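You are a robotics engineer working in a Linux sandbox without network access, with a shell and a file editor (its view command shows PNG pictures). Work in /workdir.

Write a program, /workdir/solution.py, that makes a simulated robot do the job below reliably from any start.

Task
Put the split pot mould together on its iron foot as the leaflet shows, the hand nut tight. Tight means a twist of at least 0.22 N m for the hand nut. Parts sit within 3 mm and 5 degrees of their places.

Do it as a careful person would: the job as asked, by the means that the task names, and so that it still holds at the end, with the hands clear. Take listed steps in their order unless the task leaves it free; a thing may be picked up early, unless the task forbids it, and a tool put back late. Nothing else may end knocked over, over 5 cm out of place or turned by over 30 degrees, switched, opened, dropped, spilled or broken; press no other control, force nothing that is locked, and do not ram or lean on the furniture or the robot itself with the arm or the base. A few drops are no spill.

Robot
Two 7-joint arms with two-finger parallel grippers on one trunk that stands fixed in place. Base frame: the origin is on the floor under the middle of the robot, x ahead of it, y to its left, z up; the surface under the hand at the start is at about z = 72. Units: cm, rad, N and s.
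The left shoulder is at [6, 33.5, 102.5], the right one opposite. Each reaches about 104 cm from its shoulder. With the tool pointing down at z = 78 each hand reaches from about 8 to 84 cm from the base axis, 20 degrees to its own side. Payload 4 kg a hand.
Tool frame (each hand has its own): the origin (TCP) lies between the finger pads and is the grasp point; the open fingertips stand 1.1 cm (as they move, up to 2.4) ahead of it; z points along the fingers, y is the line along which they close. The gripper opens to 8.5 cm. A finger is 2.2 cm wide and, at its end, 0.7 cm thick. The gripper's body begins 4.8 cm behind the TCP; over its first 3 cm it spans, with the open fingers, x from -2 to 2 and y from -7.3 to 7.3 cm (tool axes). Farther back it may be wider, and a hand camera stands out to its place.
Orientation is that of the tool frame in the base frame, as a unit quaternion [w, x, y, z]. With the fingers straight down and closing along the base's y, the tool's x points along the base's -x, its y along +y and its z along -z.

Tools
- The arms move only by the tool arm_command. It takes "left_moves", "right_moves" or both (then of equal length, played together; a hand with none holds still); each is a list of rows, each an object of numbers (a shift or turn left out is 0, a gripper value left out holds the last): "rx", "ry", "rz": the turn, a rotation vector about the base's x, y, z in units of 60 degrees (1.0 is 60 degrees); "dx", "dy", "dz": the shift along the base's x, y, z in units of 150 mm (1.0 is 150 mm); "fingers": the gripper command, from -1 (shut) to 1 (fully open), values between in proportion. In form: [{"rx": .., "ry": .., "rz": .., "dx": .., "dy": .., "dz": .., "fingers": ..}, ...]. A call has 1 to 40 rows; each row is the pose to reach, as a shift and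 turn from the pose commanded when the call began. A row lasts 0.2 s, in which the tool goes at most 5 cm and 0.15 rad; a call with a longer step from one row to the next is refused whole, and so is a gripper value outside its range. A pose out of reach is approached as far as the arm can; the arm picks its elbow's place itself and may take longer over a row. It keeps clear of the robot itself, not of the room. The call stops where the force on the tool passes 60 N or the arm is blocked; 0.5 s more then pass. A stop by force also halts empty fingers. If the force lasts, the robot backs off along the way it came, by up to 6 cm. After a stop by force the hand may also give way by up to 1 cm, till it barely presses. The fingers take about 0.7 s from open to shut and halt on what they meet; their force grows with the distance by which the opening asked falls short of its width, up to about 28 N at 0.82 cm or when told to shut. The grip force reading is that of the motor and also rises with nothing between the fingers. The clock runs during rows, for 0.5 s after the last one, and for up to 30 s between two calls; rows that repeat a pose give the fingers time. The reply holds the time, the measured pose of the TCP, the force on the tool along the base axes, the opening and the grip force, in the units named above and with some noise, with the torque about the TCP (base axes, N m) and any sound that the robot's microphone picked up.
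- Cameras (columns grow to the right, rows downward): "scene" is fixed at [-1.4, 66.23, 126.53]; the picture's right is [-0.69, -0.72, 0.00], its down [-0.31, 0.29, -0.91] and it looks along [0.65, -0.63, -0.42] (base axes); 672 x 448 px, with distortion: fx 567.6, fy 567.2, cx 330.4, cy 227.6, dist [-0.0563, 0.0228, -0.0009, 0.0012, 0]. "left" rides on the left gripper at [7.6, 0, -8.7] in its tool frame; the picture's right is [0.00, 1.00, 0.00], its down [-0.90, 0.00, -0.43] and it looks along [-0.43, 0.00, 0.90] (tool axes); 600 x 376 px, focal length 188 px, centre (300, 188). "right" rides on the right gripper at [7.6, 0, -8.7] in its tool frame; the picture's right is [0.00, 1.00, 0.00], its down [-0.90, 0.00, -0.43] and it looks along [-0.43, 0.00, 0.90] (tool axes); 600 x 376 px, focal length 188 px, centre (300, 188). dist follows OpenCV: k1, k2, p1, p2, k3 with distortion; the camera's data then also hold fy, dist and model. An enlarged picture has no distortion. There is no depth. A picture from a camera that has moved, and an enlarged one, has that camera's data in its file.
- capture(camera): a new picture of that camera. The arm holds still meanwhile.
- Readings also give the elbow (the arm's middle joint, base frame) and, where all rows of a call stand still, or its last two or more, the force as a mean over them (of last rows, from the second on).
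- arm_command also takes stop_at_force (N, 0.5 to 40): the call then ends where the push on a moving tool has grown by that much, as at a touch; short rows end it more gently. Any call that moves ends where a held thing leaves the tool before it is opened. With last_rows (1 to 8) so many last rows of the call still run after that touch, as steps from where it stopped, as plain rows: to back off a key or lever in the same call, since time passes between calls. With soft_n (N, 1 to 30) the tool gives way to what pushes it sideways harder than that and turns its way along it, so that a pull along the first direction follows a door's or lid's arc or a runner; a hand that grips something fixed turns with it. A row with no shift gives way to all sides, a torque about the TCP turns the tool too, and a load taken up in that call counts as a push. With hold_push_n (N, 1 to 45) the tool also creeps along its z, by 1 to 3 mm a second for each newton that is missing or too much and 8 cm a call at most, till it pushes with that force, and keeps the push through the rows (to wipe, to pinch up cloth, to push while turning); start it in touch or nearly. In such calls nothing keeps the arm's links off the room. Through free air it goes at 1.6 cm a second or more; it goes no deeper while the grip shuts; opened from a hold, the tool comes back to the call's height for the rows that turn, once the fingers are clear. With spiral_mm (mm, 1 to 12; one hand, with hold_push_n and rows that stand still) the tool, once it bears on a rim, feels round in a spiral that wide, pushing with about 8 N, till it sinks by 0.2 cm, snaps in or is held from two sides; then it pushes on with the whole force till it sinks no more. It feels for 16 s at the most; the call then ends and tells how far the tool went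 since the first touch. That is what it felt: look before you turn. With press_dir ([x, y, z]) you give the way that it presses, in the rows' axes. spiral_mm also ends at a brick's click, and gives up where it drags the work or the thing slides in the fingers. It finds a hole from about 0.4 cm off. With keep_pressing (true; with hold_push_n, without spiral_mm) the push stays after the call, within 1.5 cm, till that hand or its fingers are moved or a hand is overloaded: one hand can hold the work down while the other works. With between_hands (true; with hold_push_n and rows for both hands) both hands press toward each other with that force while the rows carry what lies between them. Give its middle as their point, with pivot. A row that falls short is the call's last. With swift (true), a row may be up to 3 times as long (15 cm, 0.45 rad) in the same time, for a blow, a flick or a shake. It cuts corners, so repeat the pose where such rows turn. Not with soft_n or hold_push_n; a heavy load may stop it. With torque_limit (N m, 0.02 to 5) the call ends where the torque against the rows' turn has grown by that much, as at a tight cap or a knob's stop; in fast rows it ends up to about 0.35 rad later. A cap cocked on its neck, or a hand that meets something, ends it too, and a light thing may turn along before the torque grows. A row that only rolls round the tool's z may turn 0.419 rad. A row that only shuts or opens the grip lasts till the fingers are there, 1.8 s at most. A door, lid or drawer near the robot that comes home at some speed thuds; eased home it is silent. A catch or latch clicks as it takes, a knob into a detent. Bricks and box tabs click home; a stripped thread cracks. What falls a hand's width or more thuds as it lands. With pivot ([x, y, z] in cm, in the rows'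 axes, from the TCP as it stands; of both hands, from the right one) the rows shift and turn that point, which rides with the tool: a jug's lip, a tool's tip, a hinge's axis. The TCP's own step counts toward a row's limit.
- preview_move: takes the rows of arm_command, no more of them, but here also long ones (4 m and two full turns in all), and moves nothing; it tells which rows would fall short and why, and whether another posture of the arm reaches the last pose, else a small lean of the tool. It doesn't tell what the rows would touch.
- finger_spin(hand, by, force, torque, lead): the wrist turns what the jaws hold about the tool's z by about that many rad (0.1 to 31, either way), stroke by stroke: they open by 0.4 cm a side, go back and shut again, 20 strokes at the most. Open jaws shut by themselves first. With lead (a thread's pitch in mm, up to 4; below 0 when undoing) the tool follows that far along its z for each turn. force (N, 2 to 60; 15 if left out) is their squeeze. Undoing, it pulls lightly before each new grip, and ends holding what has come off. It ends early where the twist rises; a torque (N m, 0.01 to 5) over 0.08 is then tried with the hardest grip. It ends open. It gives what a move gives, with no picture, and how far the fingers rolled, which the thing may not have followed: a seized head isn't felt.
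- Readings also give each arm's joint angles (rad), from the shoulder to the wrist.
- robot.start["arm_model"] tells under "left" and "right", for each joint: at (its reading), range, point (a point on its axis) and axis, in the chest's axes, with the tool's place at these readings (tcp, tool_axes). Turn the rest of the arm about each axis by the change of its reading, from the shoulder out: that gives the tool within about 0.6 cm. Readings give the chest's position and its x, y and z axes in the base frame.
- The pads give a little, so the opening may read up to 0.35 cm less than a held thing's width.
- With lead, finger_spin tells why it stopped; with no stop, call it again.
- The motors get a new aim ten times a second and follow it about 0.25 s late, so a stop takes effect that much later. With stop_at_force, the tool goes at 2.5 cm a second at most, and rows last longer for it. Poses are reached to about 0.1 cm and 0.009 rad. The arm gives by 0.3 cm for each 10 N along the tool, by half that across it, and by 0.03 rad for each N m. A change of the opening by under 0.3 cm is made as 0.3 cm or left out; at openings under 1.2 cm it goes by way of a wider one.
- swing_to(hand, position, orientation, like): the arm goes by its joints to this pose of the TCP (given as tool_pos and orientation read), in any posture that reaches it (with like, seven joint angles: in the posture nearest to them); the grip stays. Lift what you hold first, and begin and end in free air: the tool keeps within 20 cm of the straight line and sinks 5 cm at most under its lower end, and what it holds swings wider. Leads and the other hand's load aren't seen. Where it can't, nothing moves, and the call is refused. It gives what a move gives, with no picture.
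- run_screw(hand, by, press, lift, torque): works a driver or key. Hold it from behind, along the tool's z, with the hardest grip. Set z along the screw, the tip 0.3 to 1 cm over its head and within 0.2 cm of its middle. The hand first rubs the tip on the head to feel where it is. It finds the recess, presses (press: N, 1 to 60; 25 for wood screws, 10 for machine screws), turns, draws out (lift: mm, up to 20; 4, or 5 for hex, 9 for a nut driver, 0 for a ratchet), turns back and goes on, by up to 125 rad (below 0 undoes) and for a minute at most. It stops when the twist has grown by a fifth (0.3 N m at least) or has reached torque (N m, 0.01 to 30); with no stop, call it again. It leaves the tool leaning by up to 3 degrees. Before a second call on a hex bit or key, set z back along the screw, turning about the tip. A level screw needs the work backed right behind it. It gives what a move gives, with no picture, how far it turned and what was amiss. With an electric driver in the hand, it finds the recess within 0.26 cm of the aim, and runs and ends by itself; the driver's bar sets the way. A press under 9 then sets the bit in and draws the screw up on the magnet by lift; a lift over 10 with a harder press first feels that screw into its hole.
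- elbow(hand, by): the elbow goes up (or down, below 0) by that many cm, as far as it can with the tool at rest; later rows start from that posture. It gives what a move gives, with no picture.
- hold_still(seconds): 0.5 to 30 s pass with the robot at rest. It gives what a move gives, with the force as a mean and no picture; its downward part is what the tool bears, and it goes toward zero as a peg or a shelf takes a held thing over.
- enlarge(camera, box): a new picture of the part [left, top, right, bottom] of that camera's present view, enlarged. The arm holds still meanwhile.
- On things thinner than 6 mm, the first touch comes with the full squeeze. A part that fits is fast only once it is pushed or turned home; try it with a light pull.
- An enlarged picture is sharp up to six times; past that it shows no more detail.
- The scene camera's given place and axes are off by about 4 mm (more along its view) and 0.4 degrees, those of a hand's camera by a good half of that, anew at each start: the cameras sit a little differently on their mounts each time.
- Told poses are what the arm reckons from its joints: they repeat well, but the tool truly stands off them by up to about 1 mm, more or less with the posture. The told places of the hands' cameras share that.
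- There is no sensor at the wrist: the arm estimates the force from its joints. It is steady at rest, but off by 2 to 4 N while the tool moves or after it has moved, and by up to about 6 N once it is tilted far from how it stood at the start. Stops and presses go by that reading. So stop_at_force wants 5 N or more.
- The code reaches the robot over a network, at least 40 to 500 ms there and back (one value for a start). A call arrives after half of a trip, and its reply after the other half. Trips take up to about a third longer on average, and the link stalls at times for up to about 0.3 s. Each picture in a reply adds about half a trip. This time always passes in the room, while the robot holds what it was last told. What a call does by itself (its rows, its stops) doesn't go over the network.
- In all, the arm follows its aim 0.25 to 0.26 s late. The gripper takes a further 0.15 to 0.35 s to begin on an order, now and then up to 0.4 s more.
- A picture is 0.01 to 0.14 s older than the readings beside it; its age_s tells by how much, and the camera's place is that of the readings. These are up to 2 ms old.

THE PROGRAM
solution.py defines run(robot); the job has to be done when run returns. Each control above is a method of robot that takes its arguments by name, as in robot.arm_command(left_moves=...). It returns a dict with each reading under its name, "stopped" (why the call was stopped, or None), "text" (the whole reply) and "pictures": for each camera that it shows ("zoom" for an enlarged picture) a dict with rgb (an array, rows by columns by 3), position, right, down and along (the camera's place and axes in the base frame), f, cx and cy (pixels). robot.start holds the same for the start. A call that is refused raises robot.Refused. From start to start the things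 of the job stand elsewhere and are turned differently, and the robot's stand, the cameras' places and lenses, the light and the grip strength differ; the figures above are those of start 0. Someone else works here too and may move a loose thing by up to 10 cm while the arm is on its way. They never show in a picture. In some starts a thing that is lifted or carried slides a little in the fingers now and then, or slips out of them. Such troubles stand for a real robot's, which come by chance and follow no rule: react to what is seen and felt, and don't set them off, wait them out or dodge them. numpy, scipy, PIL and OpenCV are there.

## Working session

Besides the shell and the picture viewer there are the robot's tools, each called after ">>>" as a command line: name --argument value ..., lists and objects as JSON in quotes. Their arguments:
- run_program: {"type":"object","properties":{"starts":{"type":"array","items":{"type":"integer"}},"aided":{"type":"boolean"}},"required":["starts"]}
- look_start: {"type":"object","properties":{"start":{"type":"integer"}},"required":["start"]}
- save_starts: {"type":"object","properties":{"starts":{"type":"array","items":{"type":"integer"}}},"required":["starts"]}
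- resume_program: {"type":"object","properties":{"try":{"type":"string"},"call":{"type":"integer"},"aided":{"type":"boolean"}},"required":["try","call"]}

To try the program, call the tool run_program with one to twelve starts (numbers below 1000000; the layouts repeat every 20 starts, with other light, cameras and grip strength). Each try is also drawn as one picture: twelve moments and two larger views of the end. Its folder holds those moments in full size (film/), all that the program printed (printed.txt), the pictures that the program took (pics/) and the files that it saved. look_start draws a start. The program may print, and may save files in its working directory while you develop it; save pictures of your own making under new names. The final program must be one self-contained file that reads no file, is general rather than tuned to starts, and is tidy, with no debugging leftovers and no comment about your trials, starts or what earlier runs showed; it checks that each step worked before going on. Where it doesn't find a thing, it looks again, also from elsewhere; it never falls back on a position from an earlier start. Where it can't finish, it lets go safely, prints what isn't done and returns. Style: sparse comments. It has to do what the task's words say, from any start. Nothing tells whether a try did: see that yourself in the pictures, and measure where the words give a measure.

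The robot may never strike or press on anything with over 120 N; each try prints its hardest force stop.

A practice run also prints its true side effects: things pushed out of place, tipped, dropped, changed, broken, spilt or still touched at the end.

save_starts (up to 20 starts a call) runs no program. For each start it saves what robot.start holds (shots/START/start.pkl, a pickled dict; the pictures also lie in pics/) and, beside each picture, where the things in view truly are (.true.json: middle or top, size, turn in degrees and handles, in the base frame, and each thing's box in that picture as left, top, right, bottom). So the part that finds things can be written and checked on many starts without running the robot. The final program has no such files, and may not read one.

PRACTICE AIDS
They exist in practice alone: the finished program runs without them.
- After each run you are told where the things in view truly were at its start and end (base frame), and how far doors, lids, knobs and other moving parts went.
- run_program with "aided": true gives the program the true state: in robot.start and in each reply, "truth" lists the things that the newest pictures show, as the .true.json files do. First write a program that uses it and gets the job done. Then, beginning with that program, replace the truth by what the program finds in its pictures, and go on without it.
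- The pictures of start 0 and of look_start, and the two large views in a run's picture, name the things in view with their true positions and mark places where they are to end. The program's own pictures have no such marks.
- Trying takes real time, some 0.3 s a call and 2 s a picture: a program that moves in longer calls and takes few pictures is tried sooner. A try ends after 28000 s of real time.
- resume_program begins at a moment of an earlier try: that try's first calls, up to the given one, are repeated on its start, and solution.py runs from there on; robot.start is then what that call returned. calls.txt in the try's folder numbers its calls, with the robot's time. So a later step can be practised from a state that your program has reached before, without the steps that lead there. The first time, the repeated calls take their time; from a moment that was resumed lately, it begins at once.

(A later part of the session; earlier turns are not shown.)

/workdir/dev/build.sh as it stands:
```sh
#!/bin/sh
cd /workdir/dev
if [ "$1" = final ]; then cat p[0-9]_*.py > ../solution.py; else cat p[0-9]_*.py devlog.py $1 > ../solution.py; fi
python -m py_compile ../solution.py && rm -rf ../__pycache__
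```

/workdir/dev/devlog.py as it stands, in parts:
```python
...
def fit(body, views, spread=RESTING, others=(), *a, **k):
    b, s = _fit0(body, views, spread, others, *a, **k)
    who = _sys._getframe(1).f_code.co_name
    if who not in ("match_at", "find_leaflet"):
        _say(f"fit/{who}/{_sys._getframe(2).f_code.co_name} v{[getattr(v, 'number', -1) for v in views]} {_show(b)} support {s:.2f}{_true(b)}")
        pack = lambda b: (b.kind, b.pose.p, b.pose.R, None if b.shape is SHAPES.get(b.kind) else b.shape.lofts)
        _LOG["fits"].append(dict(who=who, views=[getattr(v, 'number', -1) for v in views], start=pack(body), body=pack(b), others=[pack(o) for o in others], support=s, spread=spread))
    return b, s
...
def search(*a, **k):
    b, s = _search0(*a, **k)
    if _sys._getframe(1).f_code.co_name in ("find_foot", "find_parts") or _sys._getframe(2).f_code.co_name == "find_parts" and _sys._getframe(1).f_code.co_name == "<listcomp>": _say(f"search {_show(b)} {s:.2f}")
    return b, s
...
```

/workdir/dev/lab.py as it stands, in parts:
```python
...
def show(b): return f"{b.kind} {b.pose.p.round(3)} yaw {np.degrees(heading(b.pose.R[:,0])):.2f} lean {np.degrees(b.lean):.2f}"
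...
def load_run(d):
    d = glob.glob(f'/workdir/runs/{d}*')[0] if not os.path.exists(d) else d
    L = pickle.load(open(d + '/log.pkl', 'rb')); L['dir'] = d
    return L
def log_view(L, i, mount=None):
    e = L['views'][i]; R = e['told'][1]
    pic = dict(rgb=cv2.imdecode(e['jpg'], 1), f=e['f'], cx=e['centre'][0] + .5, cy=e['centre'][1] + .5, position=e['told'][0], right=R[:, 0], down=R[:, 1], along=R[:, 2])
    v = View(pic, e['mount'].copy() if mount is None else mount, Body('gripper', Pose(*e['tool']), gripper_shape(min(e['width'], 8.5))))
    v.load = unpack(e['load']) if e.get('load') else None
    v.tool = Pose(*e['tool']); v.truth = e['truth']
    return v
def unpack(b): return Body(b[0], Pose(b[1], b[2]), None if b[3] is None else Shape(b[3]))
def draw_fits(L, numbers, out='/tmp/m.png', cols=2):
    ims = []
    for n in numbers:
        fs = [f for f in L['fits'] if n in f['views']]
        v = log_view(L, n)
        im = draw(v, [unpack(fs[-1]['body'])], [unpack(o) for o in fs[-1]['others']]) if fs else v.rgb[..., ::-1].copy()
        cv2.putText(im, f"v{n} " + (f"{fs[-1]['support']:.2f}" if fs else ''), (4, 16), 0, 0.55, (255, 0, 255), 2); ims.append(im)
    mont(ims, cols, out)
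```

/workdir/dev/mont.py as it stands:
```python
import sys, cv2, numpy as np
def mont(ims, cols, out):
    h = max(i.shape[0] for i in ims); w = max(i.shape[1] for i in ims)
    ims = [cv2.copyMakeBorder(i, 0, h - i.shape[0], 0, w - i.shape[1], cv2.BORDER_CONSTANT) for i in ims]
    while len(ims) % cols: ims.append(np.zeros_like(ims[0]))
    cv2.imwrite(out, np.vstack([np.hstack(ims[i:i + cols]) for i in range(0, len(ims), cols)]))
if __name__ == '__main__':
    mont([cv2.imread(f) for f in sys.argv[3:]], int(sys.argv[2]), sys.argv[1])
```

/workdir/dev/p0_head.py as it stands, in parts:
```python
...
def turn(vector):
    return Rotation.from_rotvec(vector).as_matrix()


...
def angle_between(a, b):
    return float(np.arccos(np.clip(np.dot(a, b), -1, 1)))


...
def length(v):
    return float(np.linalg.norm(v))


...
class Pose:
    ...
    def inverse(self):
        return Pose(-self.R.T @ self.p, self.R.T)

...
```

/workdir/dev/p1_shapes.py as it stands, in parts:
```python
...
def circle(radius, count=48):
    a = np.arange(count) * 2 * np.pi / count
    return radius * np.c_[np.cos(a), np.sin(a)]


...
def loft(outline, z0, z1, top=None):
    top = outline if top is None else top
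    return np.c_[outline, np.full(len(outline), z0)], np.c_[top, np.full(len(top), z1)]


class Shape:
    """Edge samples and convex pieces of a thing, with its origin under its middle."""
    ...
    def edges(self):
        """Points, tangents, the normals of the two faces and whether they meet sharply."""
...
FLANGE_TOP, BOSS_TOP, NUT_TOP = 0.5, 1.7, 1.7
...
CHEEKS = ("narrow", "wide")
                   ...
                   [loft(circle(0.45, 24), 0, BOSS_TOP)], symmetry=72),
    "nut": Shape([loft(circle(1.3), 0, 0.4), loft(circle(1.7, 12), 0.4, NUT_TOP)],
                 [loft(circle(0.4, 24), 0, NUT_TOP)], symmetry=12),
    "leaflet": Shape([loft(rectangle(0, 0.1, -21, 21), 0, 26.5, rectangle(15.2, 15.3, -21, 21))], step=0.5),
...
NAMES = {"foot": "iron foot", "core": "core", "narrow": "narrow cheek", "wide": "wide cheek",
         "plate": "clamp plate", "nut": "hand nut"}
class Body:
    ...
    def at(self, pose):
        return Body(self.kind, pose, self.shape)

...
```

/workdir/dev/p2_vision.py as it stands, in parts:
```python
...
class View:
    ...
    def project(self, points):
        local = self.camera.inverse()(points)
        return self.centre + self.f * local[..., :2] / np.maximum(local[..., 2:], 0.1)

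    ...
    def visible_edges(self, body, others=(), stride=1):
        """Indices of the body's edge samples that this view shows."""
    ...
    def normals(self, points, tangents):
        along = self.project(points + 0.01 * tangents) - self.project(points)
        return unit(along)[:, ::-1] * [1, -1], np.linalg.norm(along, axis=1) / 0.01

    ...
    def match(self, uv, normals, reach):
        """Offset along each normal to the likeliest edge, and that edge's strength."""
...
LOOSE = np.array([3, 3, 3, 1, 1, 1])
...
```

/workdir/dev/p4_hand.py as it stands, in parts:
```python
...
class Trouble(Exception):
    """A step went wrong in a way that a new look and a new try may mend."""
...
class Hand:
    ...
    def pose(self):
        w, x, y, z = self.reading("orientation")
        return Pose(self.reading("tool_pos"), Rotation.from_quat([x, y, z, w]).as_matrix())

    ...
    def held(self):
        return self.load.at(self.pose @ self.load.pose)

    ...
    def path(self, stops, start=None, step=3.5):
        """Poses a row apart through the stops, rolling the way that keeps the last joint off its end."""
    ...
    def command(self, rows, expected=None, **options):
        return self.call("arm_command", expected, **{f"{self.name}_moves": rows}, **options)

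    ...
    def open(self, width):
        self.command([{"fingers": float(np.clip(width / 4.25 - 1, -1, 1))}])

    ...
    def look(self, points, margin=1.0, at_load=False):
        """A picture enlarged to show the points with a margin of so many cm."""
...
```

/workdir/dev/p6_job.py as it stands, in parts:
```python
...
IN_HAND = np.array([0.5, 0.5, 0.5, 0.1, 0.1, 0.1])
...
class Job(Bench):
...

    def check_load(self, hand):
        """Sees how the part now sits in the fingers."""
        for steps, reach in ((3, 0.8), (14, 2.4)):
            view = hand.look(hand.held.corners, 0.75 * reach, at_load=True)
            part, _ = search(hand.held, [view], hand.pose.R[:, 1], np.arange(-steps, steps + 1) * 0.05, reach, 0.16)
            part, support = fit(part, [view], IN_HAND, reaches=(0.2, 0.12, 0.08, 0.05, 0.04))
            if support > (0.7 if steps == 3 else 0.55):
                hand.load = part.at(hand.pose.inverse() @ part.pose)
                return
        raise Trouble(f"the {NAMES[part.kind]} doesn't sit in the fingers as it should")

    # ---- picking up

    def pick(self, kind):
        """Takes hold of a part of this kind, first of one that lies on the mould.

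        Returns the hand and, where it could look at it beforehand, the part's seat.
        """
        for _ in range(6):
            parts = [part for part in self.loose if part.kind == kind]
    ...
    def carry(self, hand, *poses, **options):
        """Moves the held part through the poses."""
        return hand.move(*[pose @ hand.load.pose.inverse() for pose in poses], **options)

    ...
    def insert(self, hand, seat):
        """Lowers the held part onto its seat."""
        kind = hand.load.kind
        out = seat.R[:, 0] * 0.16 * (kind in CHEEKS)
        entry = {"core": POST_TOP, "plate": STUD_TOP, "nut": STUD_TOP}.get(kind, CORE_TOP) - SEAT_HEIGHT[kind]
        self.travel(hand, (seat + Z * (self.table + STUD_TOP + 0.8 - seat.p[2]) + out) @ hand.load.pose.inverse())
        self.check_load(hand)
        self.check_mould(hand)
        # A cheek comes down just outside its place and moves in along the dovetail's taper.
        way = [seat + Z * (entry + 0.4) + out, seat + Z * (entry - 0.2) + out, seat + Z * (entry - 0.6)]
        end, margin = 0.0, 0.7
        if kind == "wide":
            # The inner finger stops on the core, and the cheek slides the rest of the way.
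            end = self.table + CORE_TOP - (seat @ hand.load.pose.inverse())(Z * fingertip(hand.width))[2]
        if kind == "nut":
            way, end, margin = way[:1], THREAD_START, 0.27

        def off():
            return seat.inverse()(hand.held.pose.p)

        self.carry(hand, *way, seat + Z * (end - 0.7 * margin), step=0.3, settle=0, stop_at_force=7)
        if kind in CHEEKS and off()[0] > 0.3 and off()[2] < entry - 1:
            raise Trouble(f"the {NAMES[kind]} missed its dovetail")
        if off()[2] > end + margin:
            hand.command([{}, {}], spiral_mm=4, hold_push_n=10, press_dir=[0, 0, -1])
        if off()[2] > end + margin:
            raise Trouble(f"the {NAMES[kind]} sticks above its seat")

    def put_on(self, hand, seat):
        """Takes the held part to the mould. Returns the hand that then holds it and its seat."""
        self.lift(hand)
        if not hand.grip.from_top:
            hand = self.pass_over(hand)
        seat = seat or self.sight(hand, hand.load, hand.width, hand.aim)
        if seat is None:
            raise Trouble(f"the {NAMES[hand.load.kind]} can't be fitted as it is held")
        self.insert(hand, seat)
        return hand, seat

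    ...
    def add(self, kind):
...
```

```bash
cd /workdir; cat > /tmp/t14.py <<'E'
exec(open('/workdir/dev/lab.py').read())
L=load_run('018_start4')
views=[log_view(L,i) for i in (135,136,137,138)]
for r in (0.88,0.9,0.92,0.95):
  for h in (0.45,0.5):
   for hole in (0.4,0.42,0.44):
    sh=Shape([loft(circle(r),0,h),loft(circle(1.7,12),h,NUT_TOP)],[loft(circle(hole,24),0,NUT_TOP)],symmetry=12)
    b=Body('nut',Pose([33.302,-15.036,73.7],turn(Z*np.radians(26.3))@turn(X*np.pi)),sh)
    b,s=fit(b,views,LOOSE); b,s=fit(b,views,LOOSE,reaches=(0.05,0.03))
    idx=[]; miss=[]
    for v in views:
        i=v.visible_edges(b); P,T=sh.edges()[:2]; pts=b.pose(P[i]); uv=v.project(pts); n,_=v.normals(pts,T[i]@b.pose.R.T); o,st=v.match(uv,n,3); miss+=list(np.minimum(abs(o[st>0.3]),2))
    print(r,h,hole,show(b),round(s,2),round(np.mean(miss),3))
L=load_run('018_start0')
draw_fits(L,[49,50,51,52,53,54],'/tmp/m.png')
E
python /tmp/t14.py; awk '/add wide/{c++} c==1' runs/018_start0/dev.txt | grep "cmd\|grasp" | cut -c1-170
```

```text
0.88 0.45 0.4 nut [ 33.291 -14.993  73.709] yaw 26.54 lean 178.83 0.77 0.902
0.88 0.45 0.42 nut [ 33.293 -14.997  73.71 ] yaw 26.57 lean 179.07 0.79 0.872
0.88 0.45 0.44 nut [ 33.292 -14.997  73.708] yaw 26.54 lean 179.07 0.78 0.881
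0.88 0.5 0.4 nut [ 33.287 -14.995  73.73 ] yaw 26.54 lean 178.84 0.79 0.881
0.88 0.5 0.42 nut [ 33.296 -14.999  73.729] yaw 26.52 lean 179.19 0.81 0.826
0.88 0.5 0.44 nut [ 33.291 -14.999  73.729] yaw 26.53 lean 179.09 0.81 0.845
0.9 0.45 0.4 nut [ 33.286 -15.007  73.704] yaw 26.54 lean 179.18 0.84 0.84
0.9 0.45 0.42 nut [ 33.288 -15.008  73.712] yaw 26.53 lean 179.32 0.85 0.804
0.9 0.45 0.44 nut [ 33.287 -15.009  73.706] yaw 26.46 lean 179.18 0.84 0.807
0.9 0.5 0.4 nut [ 33.287 -15.006  73.733] yaw 26.60 lean 179.16 0.85 0.807
0.9 0.5 0.42 nut [ 33.292 -15.006  73.732] yaw 26.61 lean 179.36 0.86 0.761
0.9 0.5 0.44 nut [ 33.289 -15.007  73.732] yaw 26.62 lean 179.26 0.86 0.771
0.92 0.45 0.4 nut [ 33.284 -15.003  73.705] yaw 26.52 lean 179.02 0.81 0.89
0.92 0.45 0.42 nut [ 33.287 -15.01   73.715] yaw 26.47 lean 179.07 0.84 0.857
0.92 0.45 0.44 nut [ 33.285 -15.01   73.711] yaw 26.45 lean 178.93 0.81 0.86
0.92 0.5 0.4 nut [ 33.285 -15.005  73.738] yaw 26.61 lean 179.04 0.84 0.869
0.92 0.5 0.42 nut [ 33.295 -15.005  73.738] yaw 26.64 lean 179.47 0.84 0.821
0.92 0.5 0.44 nut [ 33.289 -15.007  73.737] yaw 26.62 lean 179.25 0.84 0.827
0.95 0.45 0.4 nut [ 33.286 -14.994  73.696] yaw 26.54 lean 178.79 0.73 0.967
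0.95 0.45 0.42 nut [ 33.288 -15.002  73.697] yaw 26.53 lean 179.17 0.74 0.959
0.95 0.45 0.44 nut [ 33.286 -15.003  73.693] yaw 26.54 lean 179.12 0.75 0.955
0.95 0.5 0.4 nut [ 33.283 -14.997  73.741] yaw 26.63 lean 178.82 0.73 0.969
0.95 0.5 0.42 nut [ 33.297 -15.001  73.736] yaw 26.60 lean 179.40 0.73 0.938
0.95 0.5 0.44 nut [ 33.289 -15.003  73.736] yaw 26.61 lean 179.19 0.74 0.964
[124 274s]    cmd11 l  [35.88  1.2  92.11] F [ 0.9 -0.9  0.1] M [0.18 0.05 0.03] w 4.52 j7 -0.75 
[127 280s]    cmd19 l  [58.92  6.05 87.75] F [-1.4  0.1  1.7] M [-0.07 -0.27  0.04] w 4.52 j7 1.171 
[128 280s] > grasp left
[129 282s]    cmd1 l  [58.92  6.06 87.76] F [-1.2  0.   1.7] M [-0.05 -0.26  0.04] w 4.52 j7 1.171 
[130 283s]    cmd3 l  [58.83  6.28 82.16] F [0.  0.1 0.9] M [-0.07 -0.08 -0.04] w 4.52 j7 1.18 
[131 285s]    cmd7 l {'stop_at_force': 8} [58.85  6.26 79.32] F [ 1.  -0.5 -0.2] M [-0.06  0.21  0.12] w 4.52 j7 1.176 
[132 287s]    cmd1 l  [58.86  6.27 79.36] F [0.9 0.  0. ] M [-0.05  0.21  0.13] w 3.08 j7 1.176 
[133 289s]    cmd3 l  [58.87  6.19 80.34] F [ 0.4 -0.7 -1.7] M [-0.04  0.01 -0.15] w 3.08 j7 1.175 
[134 292s]    cmd10 l  [58.84  6.3  92.13] F [ 0.3 -0.2  0.3] M [-0.07  0.02 -0.06] w 3.0 j7 1.178 
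[136 297s]    cmd20 l  [44.32 -1.19 91.69] F [ 0.4 -0.5  1.9] M [0.05 0.2  0.06] w 2.96 j7 -0.702 
[140 303s]    cmd34 l {'stop_at_force': 7} [44.08 -1.38 87.82] F [-0.5  0.3  1. ] M [-0.21 -0.04  0.2 ] w 2.96 j7 -0.737 STOP stopped in row 18 (left hand): the force on 
[141 309s]    cmd2 l {'spiral_mm': 4, 'hold_push_n': 10, 'press_dir': [0, 0, -1]} [44.17 -1.63 82.48] F [-1.  -0.2  1.2] M [-0.11 -0.07 -0.02] w 2.92 j7 -0.724 STOP stopp
[142 310s]    cmd1 l  [44.15 -1.68 82.46] F [-1.6 -2.5 -1.1] M [-0.09 -0.25 -0.05] w 3.8 j7 -0.723 
[143 312s]    cmd5 l  [44.18 -1.62 87.74] F [-0.5  0.6  0.9] M [-0.28 -0.18 -0.13] w 3.8 j7 -0.742 
[145 318s]    cmd24 l  [ 45.79  24.47 102.06] F [-0.1  0.7  1.6] M [-0.38 -0.08 -0.02] w 3.8 j7 2.478 
[146 320s]    cmd7 l  [ 45.99  28.   103.96] F [-1.1 -1.6  1.1] M [ 0.12 -0.15 -0.02] w 3.8 j7 2.944 
[148 324s]    cmd12 l  [ 57.95  11.98 103.95] F [-1.6  1.1  0.3] M [-0.32 -0.15 -0.07] w 3.8 j7 2.649 
[150 329s]    cmd17 l  [ 43.98  46.02 105.97] F [0.6 0.3 1.1] M [-0.2   0.04  0.04] w 3.8 j7 2.18 
[151 333s]    cmd16 r  [ 45.98 -20.01 104.07] F [ 1.  -2.8  0.6] M [ 0.38  0.02 -0.07] w 4.52 j7 2.588 
[153 336s]    cmd12 r  [ 58.01  -6.07 103.97] F [ 0.3 -2.   0.8] M [ 0.36 -0.15 -0.07] w 4.52 j7 2.447 
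[155 342s]    cmd13 r  [42.94 -0.37 89.63] F [ 2.8 -1.8  1.4] M [ 0.42  0.26 -0.07] w 4.52 j7 1.854 
[157 346s]    cmd14 r  [48.31 -7.13 89.6 ] F [0.4 0.4 2.2] M [-0.02 -0.07  0.04] w 4.52 j7 1.094 
[159 349s]    cmd11 r  [48.63  2.29 89.64] F [ 0.4 -2.1  0.8] M [ 0.39  0.   -0.09] w 4.52 j7 0.356 
[161 354s]    cmd19 r  [49.99 -3.81 89.62] F [ 0.  -1.2  1.5] M [ 0.34 -0.03 -0.03] w 4.52 j7 -1.079 
```

View /tmp/m.png

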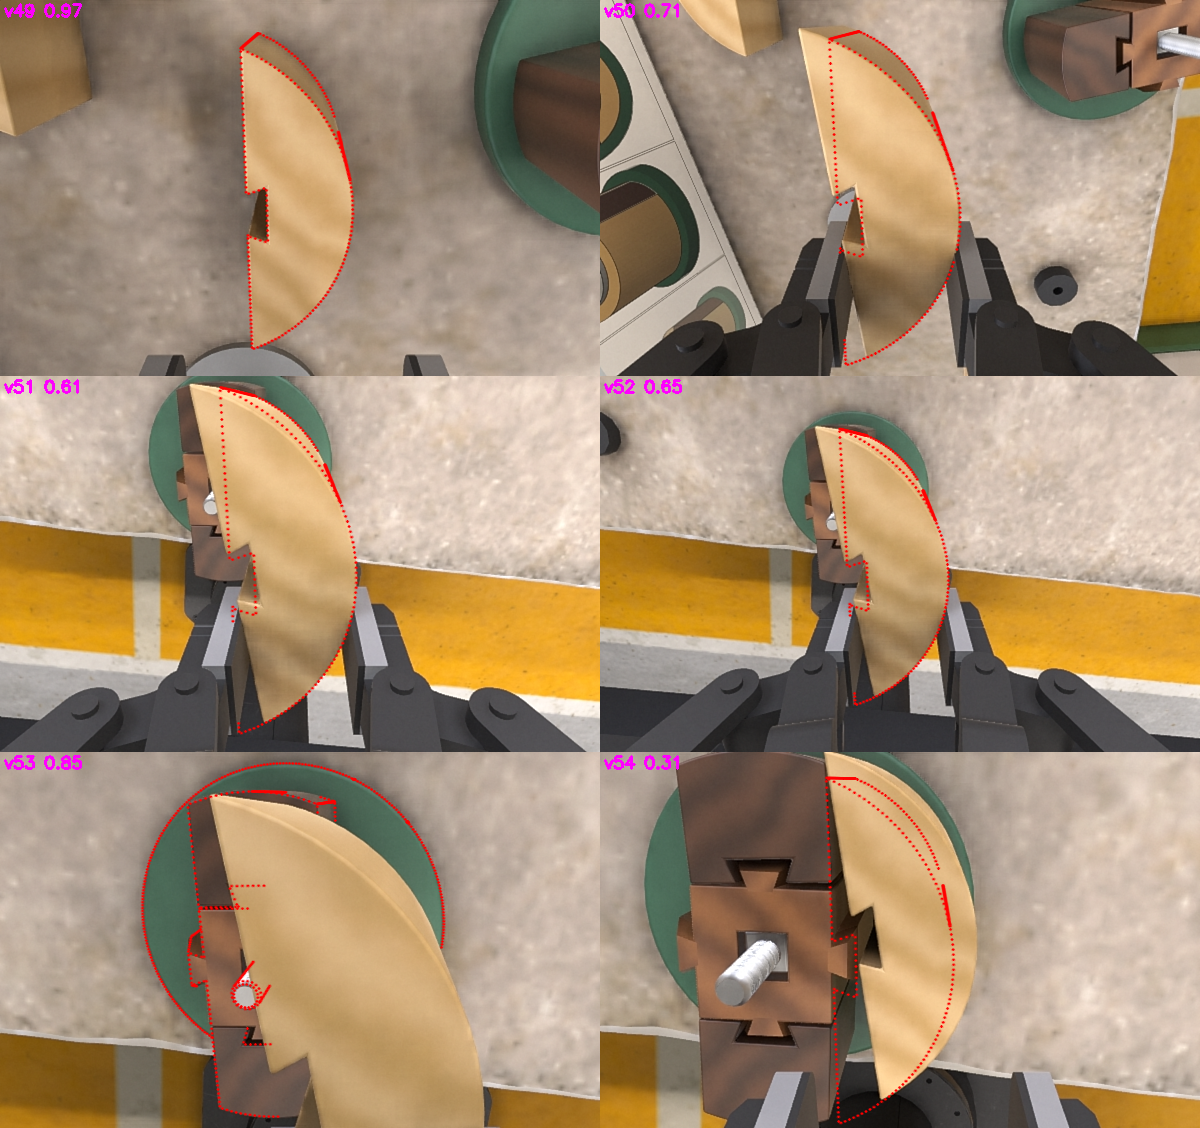

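```bash
cd /workdir/dev; mkdir -p old3; cp p*.py old3/; python - <<'E'
import re
s=open('p1_shapes.py').read()
s=s.replace('''Shape([loft(circle(1.3), 0, 0.4), loft(circle(1.7, 12), 0.4, NUT_TOP)],
                 [loft(circle(0.4, 24), 0, NUT_TOP)], symmetry=12)''','''Shape([loft(circle(0.9), 0, 0.5), loft(circle(1.7, 12), 0.5, NUT_TOP)],
                 [loft(circle(0.42, 24), 0, NUT_TOP)], symmetry=12)''')
open('p1_shapes.py','w').write(s)
E
cat > /tmp/t15.py <<'E'
exec(open('/workdir/dev/lab.py').read())
import itertools
for d in sorted(glob.glob('/workdir/runs/01[4678]*')):
    try: L=load_run(d)
    except Exception as e: continue
    seen=set()
    for f in L['fits']:
        if f['who']!='check_load' or f['views'][0] in seen: continue
        n=f['views'][0]; seen.add(n)
        b0=unpack(f['start'])
        if b0.kind not in ('wide',): continue
        v=log_view(L,n); b=b0
        b,_=search(b,[v],v.tool.R[:,2],np.arange(-5,6)*0.05,0.8,0.16)
        b,s=fit(b,[v],IN_HAND,reaches=(0.2,0.12,0.08,0.05,0.04))
        old=unpack(f['body'])
        ax=lambda b:(b.pose.R.T@v.tool.R[:,1]).round(3)
        print(os.path.basename(d),n,b.kind,'w',L['views'][n]['width'],'old',round(f['support'],2),ax(old),'new',round(s,2),ax(b),'lean',round(np.degrees(b.lean),1), 'shift',round(length(b.middle-old.middle),3))
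E
python /tmp/t15.py
```

```text
014_start0 34 wide w 3.08 old 0.95 [ 1.    -0.013 -0.003] new 0.95 [ 1.    -0.013 -0.003] lean 0.1 shift 0.001
014_start0 37 wide w 3.08 old 0.91 [ 1.    -0.013 -0.006] new 0.91 [ 1.    -0.013 -0.006] lean 0.5 shift 0.0
014_start1 28 wide w 3.07 old 0.96 [-1.    -0.013  0.002] new 0.97 [-1.    -0.013  0.002] lean 0.1 shift 0.001
014_start1 31 wide w 3.07 old 0.97 [-1.    -0.013  0.002] new 0.97 [-1.    -0.013  0.002] lean 0.1 shift 0.001
014_start1 40 wide w 3.07 old 0.98 [-1.     0.018 -0.01 ] new 0.97 [-1.     0.017 -0.01 ] lean 1.2 shift 0.002
014_start1 43 wide w 3.07 old 0.96 [-1.     0.013 -0.01 ] new 0.96 [-1.     0.013 -0.01 ] lean 0.3 shift 0.0
014_start10 34 wide w 3.08 old 0.97 [-1.    -0.016  0.004] new 0.97 [-1.    -0.016  0.004] lean 0.3 shift 0.001
014_start10 37 wide w 3.08 old 0.97 [-1.    -0.014  0.004] new 0.97 [-1.    -0.014  0.004] lean 0.2 shift 0.0
014_start10 40 wide w 3.08 old 0.97 [-1.     0.009 -0.001] new 0.98 [-1.     0.009 -0.001] lean 0.5 shift 0.0
014_start10 43 wide w 3.08 old 0.97 [-1.     0.011 -0.   ] new 0.98 [-1.     0.011 -0.   ] lean 0.2 shift 0.0
014_start13 34 wide w 3.08 old 0.96 [-1.    -0.007  0.004] new 0.95 [-1.    -0.007  0.004] lean 0.6 shift 0.001
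014_start13 37 wide w 3.08 old 0.95 [-1.    -0.008  0.004] new 0.95 [-1.    -0.007  0.004] lean 0.5 shift 0.001
014_start13 40 wide w 3.08 old 0.93 [ 1.     0.008 -0.004] new 0.92 [ 1.     0.008 -0.004] lean 0.2 shift 0.001
014_start13 43 wide w 3.08 old 0.92 [ 1.     0.008 -0.003] new 0.94 [ 1.     0.008 -0.003] lean 0.5 shift 0.001
014_start16 28 wide w 3.07 old 0.96 [-1.    -0.015 -0.015] new 0.96 [-1.    -0.015 -0.015] lean 1.6 shift 0.002
014_start16 31 wide w 3.07 old 0.95 [-1.    -0.017 -0.014] new 0.95 [-1.    -0.016 -0.014] lean 0.2 shift 0.001
014_start16 34 wide w 3.07 old 0.94 [-1.    -0.012  0.005] new 0.95 [-1.    -0.012  0.005] lean 0.3 shift 0.001
014_start16 37 wide w 3.07 old 0.96 [-1.    -0.01   0.007] new 0.96 [-1.    -0.01   0.007] lean 0.6 shift 0.002
014_start19 34 wide w 3.08 old 0.93 [ 1.     0.008 -0.004] new 0.96 [ 1.     0.008 -0.004] lean 0.2 shift 0.0
014_start19 37 wide w 3.08 old 0.94 [ 1.     0.01  -0.003] new 0.95 [ 1.     0.01  -0.003] lean 0.1 shift 0.001
014_start19 40 wide w 3.08 old 0.95 [ 1.     0.008 -0.007] new 0.96 [ 1.     0.008 -0.008] lean 0.4 shift 0.001
014_start19 43 wide w 3.08 old 0.97 [ 1.     0.011 -0.002] new 0.97 [ 1.     0.011 -0.002] lean 0.5 shift 0.0
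014_start2 34 wide w 3.07 old 0.96 [ 1.    -0.011 -0.005] new 0.96 [ 1.    -0.011 -0.005] lean 0.2 shift 0.002
014_start2 37 wide w 3.07 old 0.96 [ 1.    -0.011 -0.006] new 0.96 [ 1.    -0.011 -0.006] lean 0.1 shift 0.001
014_start2 40 wide w 3.07 old 0.95 [1.    0.012 0.003] new 0.96 [1.    0.012 0.002] lean 0.4 shift 0.0
014_start2 43 wide w 3.07 old 0.93 [1.    0.013 0.003] new 0.94 [1.    0.013 0.003] lean 0.5 shift 0.0
014_start20 34 wide w 3.09 old 0.95 [ 1.    -0.011  0.002] new 0.94 [ 1.    -0.012  0.002] lean 0.1 shift 0.003
014_start20 37 wide w 3.09 old 0.86 [ 1.    -0.009  0.002] new 0.86 [ 1.    -0.009  0.002] lean 0.1 shift 0.001
014_start20 40 wide w 3.09 old 0.95 [-1.     0.014  0.001] new 0.95 [-1.     0.014  0.001] lean 0.3 shift 0.001
014_start20 43 wide w 3.09 old 0.91 [-1.     0.017  0.006] new 0.91 [-1.     0.017  0.006] lean 1.0 shift 0.0
016_start9 65 wide w 3.07 old 0.96 [-1.     0.012 -0.006] new 0.97 [-1.     0.012 -0.006] lean 0.3 shift 0.0
016_start9 75 wide w 3.07 old 0.94 [ 1.    -0.01  -0.008] new 0.95 [ 1.    -0.01  -0.008] lean 0.2 shift 0.002
016_start9 78 wide w 3.05 old 0.96 [ 0.999 -0.051 -0.003] new 0.96 [ 0.999 -0.051 -0.003] lean 2.2 shift 0.0
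016_start9 81 wide w 7.01 old 0.95 [ 0.013  0.003 -1.   ] new 0.95 [ 0.013  0.003 -1.   ] lean 89.9 shift 0.001
016_start9 82 wide w 7.01 old 0.98 [ 0.01   0.004 -1.   ] new 0.98 [ 0.01   0.004 -1.   ] lean 45.0 shift 0.001
016_start9 83 wide w 3.07 old 0.92 [ 1.     0.011 -0.004] new 0.93 [ 1.     0.01  -0.004] lean 0.1 shift 0.002
016_start9 86 wide w 3.07 old 0.93 [ 1.     0.014 -0.001] new 0.95 [ 1.     0.014 -0.001] lean 0.2 shift 0.001
017_start0 78 wide w 3.08 old 0.95 [ 1.    -0.011 -0.009] new 0.96 [ 1.    -0.011 -0.009] lean 0.1 shift 0.0
017_start0 81 wide w 3.0 old 0.5 [ 1.    -0.006  0.002] new 0.63 [ 0.993 -0.119 -0.002] lean 4.6 shift 0.332
017_start0 82 wide w 3.0 old 0.49 [1.    0.    0.002] new 0.66 [ 0.992 -0.128 -0.001] lean 5.0 shift 0.393
017_start0 94 wide w 3.08 old 0.95 [ 1.    -0.014  0.007] new 0.95 [ 1.    -0.014  0.006] lean 0.2 shift 0.002
017_start0 97 wide w 3.08 old 0.84 [ 1.    -0.012 -0.002] new 0.87 [ 1.    -0.012 -0.002] lean 0.7 shift 0.002
018_start0 50 wide w 3.0 old 0.71 [1.    0.013 0.01 ] new 0.96 [ 0.992 -0.124  0.008] lean 4.6 shift 0.471
018_start0 51 wide w 2.96 old 0.61 [ 1.     0.004 -0.003] new 0.92 [ 0.99  -0.145  0.001] lean 1.8 shift 0.45
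018_start0 52 wide w 2.96 old 0.65 [ 1.     0.002 -0.002] new 0.88 [ 0.99  -0.144 -0.   ] lean 1.9 shift 0.443
018_start4 44 wide w 3.07 old 0.95 [-1.    -0.007  0.003] new 0.95 [-1.    -0.007  0.003] lean 0.1 shift 0.001
018_start4 45 wide w 3.07 old 0.97 [-1.    -0.009  0.004] new 0.98 [-1.    -0.009  0.004] lean 0.3 shift 0.0
018_start4 57 wide w 3.07 old 0.95 [-1.     0.012 -0.005] new 0.97 [-1.     0.013 -0.005] lean 0.4 shift 0.002
018_start4 58 wide w 3.07 old 0.95 [-1.     0.013 -0.004] new 0.96 [-1.     0.013 -0.004] lean 0.2 shift 0.002
```

```bash
cd /workdir; grep -n "v\[78\]" runs/016_start9/dev.txt | cut -c1-30; awk '/v\[77\]/{c=1} c&&n++<32' runs/016_start9/dev.txt | cut -c1-200; python - <<'E'
exec(open('/workdir/dev/lab.py').read())
L=load_run('017_start0')
draw_fits(L,[81,82],'/tmp/m.png')
E
```

```text
439:[238 633s] fit/check_load/
[236 630s] fit/measure/sight v[77] core [ 49.27 -11.81  73.58] yaw 36.4 lean 0.1 support 0.88 | true [49.3, -11.8] z[73.6, 80.6] yaw 36.0 tilt 180
[236 630s] < sight cpu 0.2 seat [46.518, -13.831, 73.552] -143.56
[236 630s] > insert left
[237 633s]    cmd4 l  [ 45.24 -12.46  92.04] F [-0.6 -0.5  0.3] M [ 0.15 -0.32 -0.04] w 3.05 j7 -0.19 
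[237 633s] > check_load left
[238 633s] fit/check_load/g v[78] wide [ 46.35 -13.92  84.22] yaw -141.3 lean 2.2 support 0.96 | true [46.4, -14.1] z[84.0, 91.4] yaw -141.0 tilt 2
[238 633s] < check_load cpu 0.1 load [1.808, 0.034, 7.831] axis [0.041, -0.003, -0.999] x [0.051, 0.999, -0.0]
[239 641s]    cmd35 l {'stop_at_force': 7} [ 45.39 -12.04  82.96] F [-1.2 -0.7  1.5] M [ 0.3  -0.39  0.07] w 3.05 j7 -0.202 STOP stopped in row 35 (left hand): the force on the tool changed by as much
[239 641s] < insert cpu 0.1 True left 1.66
[239 641s] > release left
[240 643s]    cmd1 l  [ 45.39 -12.04  82.95] F [-1.  -1.   1.1] M [ 0.27 -0.4   0.07] w 3.96 j7 -0.202 
[241 644s]    cmd5 l  [ 45.36 -12.1   87.69] F [-0.5 -0.9  0.3] M [ 0.11 -0.3  -0.02] w 3.91 j7 -0.173 
[242 644s] fit/confirm/add v[79] wide [ 46.51 -13.71  73.58] yaw -143.6 lean 0.3 support 0.97 | true [46.5, -13.7] z[73.6, 80.6] yaw -144.0 tilt 0
[242 644s] > add wide
[242 644s] > plan
[242 644s] < plan cpu 0.5 left wide [49.77 20.48 73.57] yaw 8.8 lean 89.7 top False centre [-0.15 -2.2   3.5 ] z [0.97 0.26 0.  ] y [ 0.  0. -1.] tilt 0.16 wind -0.54 slack 22.1
[243 650s]    cmd17 l  [51.63 24.13 87.72] F [-1.2 -1.4  1.2] M [ 0.35 -0.51  0.  ] w 3.91 j7 -0.452 
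[244 650s] fit/measure/pick v[80] wide [49.76 20.48 73.55] yaw 3.4 lean 90.2 support 0.98 | true [49.4, 24.0] z[71.5, 75.6] yaw 5.0 tilt 90
[244 650s] > grasp left
[245 652s]    cmd1 l  [51.63 24.12 87.73] F [-1.3 -1.7  1. ] M [ 0.41 -0.52  0.01] w 8.35 j7 -0.452 
[246 653s]    cmd4 l  [52.39 24.19 79.01] F [-1.8  0.1  0.5] M [ 0.11 -0.55  0.02] w 8.35 j7 -0.468 
[247 656s]    cmd11 l {'stop_at_force': 8} [51.66 24.11 74.51] F [-1.8 -0.9  0.9] M [ 0.22 -0.5   0.12] w 8.35 j7 -0.485 
[248 658s]    cmd1 l  [51.7  24.11 74.47] F [-1.9 -1.1  1.5] M [ 0.26 -0.6   0.02] w 7.01 j7 -0.485 
[249 659s]    cmd3 l  [51.61 24.1  75.53] F [-1.1 -0.3  0.1] M [ 0.25 -0.24 -0.22] w 7.01 j7 -0.482 
[250 662s]    cmd10 l  [51.65 24.18 87.68] F [-1.3  0.  -0.6] M [ 0.19 -0.39  0.1 ] w 7.01 j7 -0.45 
[250 662s] > check_load left
[251 662s] fit/check_load/g v[81] wide [49.65 20.5  86.8 ] yaw 5.8 lean 89.9 support 0.95 | true [49.4, 24.0] z[84.8, 88.8] yaw 7.0 tilt 90
[251 662s] < check_load cpu 0.1 load [-2.144, 3.513, 1.175] axis [0.0, -1.0, 0.014] x [0.241, 0.013, 0.97]
[251 662s] > pass_over left
[252 667s]    cmd21 l  [ 43.99  45.97 105.89] F [-1.  -0.1 -1. ] M [ 0.11 -0.27 -0.01] w 7.01 j7 1.909 
[253 677s]    swing_to l {'position': [45.84824741677107, 16.862065642503094, 107.79831448730538], 'orientation': [0.004514594378351235, 0.0018224260919743618, 0.9223945835401137, -0.38621824070931504
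[253 677s]      TEXT []
```

View /tmp/m.png

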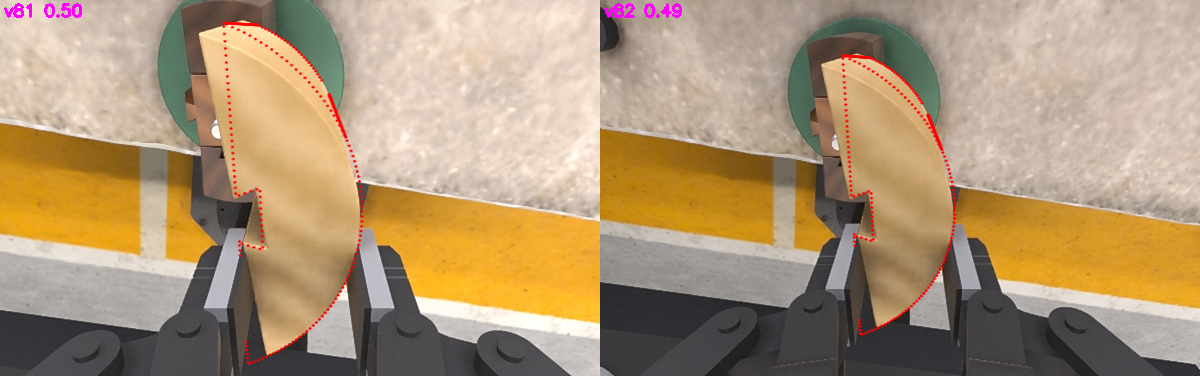

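```bash
cd /workdir/dev; python - <<'E'
s=open('p6_job.py').read()
old=s[s.index('    def check_load(self, hand):'):s.index('    # ---- picking up')]
new='''    def check_load(self, hand):
        """Sees how the part now sits in the fingers."""
        # The wide cheek's round back lets it twist between the fingers, and it then works its way out.
        twists = np.arange(-5, 6) * 0.05 if hand.load.kind == "wide" else None
        for steps, reach in ((3, 0.8), (14, 2.4)):
            view = hand.look(hand.held.corners, 0.75 * reach, at_load=True)
            part, _ = search(hand.held, [view], hand.pose.R[:, 1], np.arange(-steps, steps + 1) * 0.05, reach, 0.16)
            if twists is not None:
                part, _ = search(part, [view], part.pose.R[:, 2], twists, 0.8, 0.16)
            part, support = fit(part, [view], IN_HAND, reaches=(0.2, 0.12, 0.08, 0.05, 0.04))
            if support > (0.7 if steps == 3 else 0.55):
                hand.load = part.at(hand.pose.inverse() @ part.pose)
                if twists is None or angle_between(hand.load.pose.R[1], hand.grip.pose.R[:, 1]) < 0.075:
                    return
                break
        raise Trouble(f"the {NAMES[part.kind]} doesn't sit in the fingers as it should")

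'''
s=s.replace(old,new)
old=s[s.index('        self.carry(hand, *way, seat + Z * (end - 0.7 * margin)'):s.index('    def put_on(self, hand, seat):')]
new='''        width = hand.width
        self.carry(hand, *way, seat + Z * (end - 0.7 * margin), step=0.3, settle=0, stop_at_force=7)
        if off()[2] > end + margin:
            hand.command([{}, {}], spiral_mm=4, hold_push_n=10, press_dir=[0, 0, -1])
        if hand.width < width - 0.04:
            self.check_load(hand)
        if off()[2] > end + margin:
            raise Trouble(f"the {NAMES[kind]} sticks above its seat")
        if kind in CHEEKS and off()[0] > 0.3:
            raise Trouble(f"the {NAMES[kind]} missed its dovetail")

'''
s=s.replace(old,new)
open('p6_job.py','w').write(s)
E
grep -h "< insert" ../runs/01[78]*/dev.txt | cut -c1-80; ./build.sh sab.py
```

```text
[146 406s] < insert cpu 0.1 True left 0.04
[165 447s] < insert cpu 0.1 True left 0.03
[185 507s] < insert cpu 0.1 True left -0.14
[222 592s] < insert cpu 0.1 True left 0.18
[278 744s] < insert cpu 0.1 True left 1.72
[38 93s] < insert cpu 0.1 off [-0.04  0.02  0.11]
[88 196s] < insert cpu 0.1 off [0.08 0.01 0.03]
[120 267s] < insert cpu 0.1 off [-0.07  0.03  0.06]
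[141 309s] < insert cpu 0.3 off [0.52 0.01 1.78]
[38 84s] < insert cpu 0.1 off [ 0.03 -0.05  0.04]
[87 174s] < insert cpu 0.1 off [0.02 0.04 0.08]
[106 208s] < insert cpu 0.1 off [0.09 0.01 0.  ]
[125 239s] < insert cpu 0.1 off [-0.04 -0.06  2.16]
[157 303s] < insert cpu 0.1 off [ 0.02 -0.06  1.86]
[241 502s] < insert cpu 0.1 off [-0.1   0.02 -0.07]
```

>>> run_program --starts '[0,4]' --aided true

```text
start 0: the program ran to its end; ended at 1380 s after 521 calls; force stops 0; side effects: sprayer tipped; pm plate on the floor; sprayer was pushed out of place; picture: runs/019_start0/film.png
truly, at the start (base frame, cm): iron mould foot middle [45.7, 2.6, 77.8], turned 6.0 degrees; dovetailed core middle [59.7, -8.6, 75.5], turned -58.0 degrees; wide mould cheek middle [67.4, -3.5, 75.5], turned -5.0 degrees; wide mould cheek middle [58.6, 4.4, 75.5], turned 174.0 degrees; narrow mould cheek middle [66.5, 6.9, 75.5], turned -104.0 degrees; narrow mould cheek middle [52.6, -20.2, 75.5], turned -167.0 degrees; clamp plate middle [62.4, 16.2, 72.8], turned -11.0 degrees; hand nut middle [47.6, 23.3, 72.8], turned 43.0 degrees; trigger of the sprayer middle [71.2, -40.1, 89.1], turned to -0.0 degrees (shut 0.0, open 20.0); spray head of the water sprayer middle [70.8, -42.3, 83.1], turned -100.0 degrees; blank plywood tag middle [53.0, 34.0, 72.1], turned -90.0 degrees
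truly, at the end (base frame, cm): iron mould foot middle [45.6, 2.6, 77.8], turned 7.0 degrees; dovetailed core middle [45.6, 2.6, 77.1], turned -84.0 degrees; wide mould cheek middle [45.3, 6.0, 77.1], turned 96.0 degrees; wide mould cheek middle [46.0, -0.8, 77.1], turned -84.0 degrees; narrow mould cheek middle [49.0, 3.0, 77.1], turned 6.0 degrees; narrow mould cheek middle [42.2, 2.2, 77.1], turned -174.0 degrees; clamp plate middle [24.0, 30.4, 0.8], turned 174.0 degrees; hand nut middle [47.6, 23.3, 72.8], turned 43.0 degrees; rubber stamp middle [49.0, 49.0, 75.9], turned 90.0 degrees; blank plywood tag middle [53.0, 34.0, 72.1], turned -90.0 degrees; ink pad middle [53.0, 62.0, 72.8], turned -90.0 degrees; water sprayer middle [75.6, -55.3, 75.2], turned 175.0 degrees
truly, parts that move: trigger of the sprayer turns from 0 (shut) to 20 (open) degrees: -0 at the start, -0 to -0 on the way, -0 at the end
Not fitted: clamp plate, hand nut (no clamp plate can be seen).

start 4: the program ran to its end; ended at 933 s after 337 calls; force stops 0; side effects: none; picture: runs/019_start4/film.png
truly, at the start (base frame, cm): iron mould foot middle [45.5, -2.5, 77.8], turned -12.0 degrees; dovetailed core middle [32.4, -6.7, 75.5], turned 30.0 degrees; wide mould cheek middle [49.0, 15.8, 75.5], turned 112.0 degrees; wide mould cheek middle [35.4, 36.4, 75.5], turned -42.0 degrees; narrow mould cheek middle [33.5, -15.1, 75.5], turned 8.0 degrees; narrow mould cheek middle [34.0, 1.0, 75.5], turned -33.0 degrees; clamp plate middle [35.2, 14.6, 72.8], turned 106.0 degrees; hand nut middle [58.6, 26.4, 72.8], turned -72.0 degrees; trigger of the sprayer middle [61.2, -35.1, 89.1], turned to -0.0 degrees (shut 0.0, open 20.0); spray head of the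 water sprayer middle [60.8, -37.3, 83.1], turned -100.0 degrees; water sprayer middle [60.5, -39.0, 79.8], turned -100.0 degrees; small bristle brush middle [62.0, -25.0, 73.7], turned 105.0 degrees; blank plywood tag middle [43.0, 39.0, 72.1], turned -90.0 degrees; leaflet middle [75.3, 21.0, 85.3], turned -89.0 degrees
truly, at the end (base frame, cm): iron mould foot middle [45.5, -2.5, 77.8], turned -13.0 degrees; dovetailed core middle [45.5, -2.5, 77.1], turned -12.0 degrees; wide mould cheek middle [42.2, -1.7, 77.1], turned 167.0 degrees; wide mould cheek middle [48.9, -3.2, 77.1], turned -13.0 degrees; narrow mould cheek middle [46.3, 0.9, 77.1], turned 77.0 degrees; narrow mould cheek middle [44.8, -5.8, 77.1], turned -103.0 degrees; clamp plate middle [45.5, -2.4, 81.4], turned 56.0 degrees; hand nut middle [45.5, -2.5, 83.1], turned -123.0 degrees; spray head of the water sprayer middle [60.8, -37.3, 83.1], turned -100.0 degrees; trigger of the sprayer middle [61.2, -35.1, 89.1], turned to -0.0 degrees (shut 0.0, open 20.0); rubber stamp middle [39.0, 54.0, 75.9], turned 90.0 degrees; water sprayer middle [60.5, -39.0, 79.8], turned -100.0 degrees; blank plywood tag middle [43.0, 39.0, 72.1], turned -90.0 degrees; ink pad middle [42.9, 67.0, 72.8], turned -90.0 degrees; small bristle brush middle [62.0, -25.0, 73.7], turned 105.0 degrees
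truly, parts that move: trigger of the sprayer turns from 0 (shut) to 20 (open) degrees: -0 at the start, -0 to -0 on the way, -0 at the end
The mould is together and the hand nut is tight.
```

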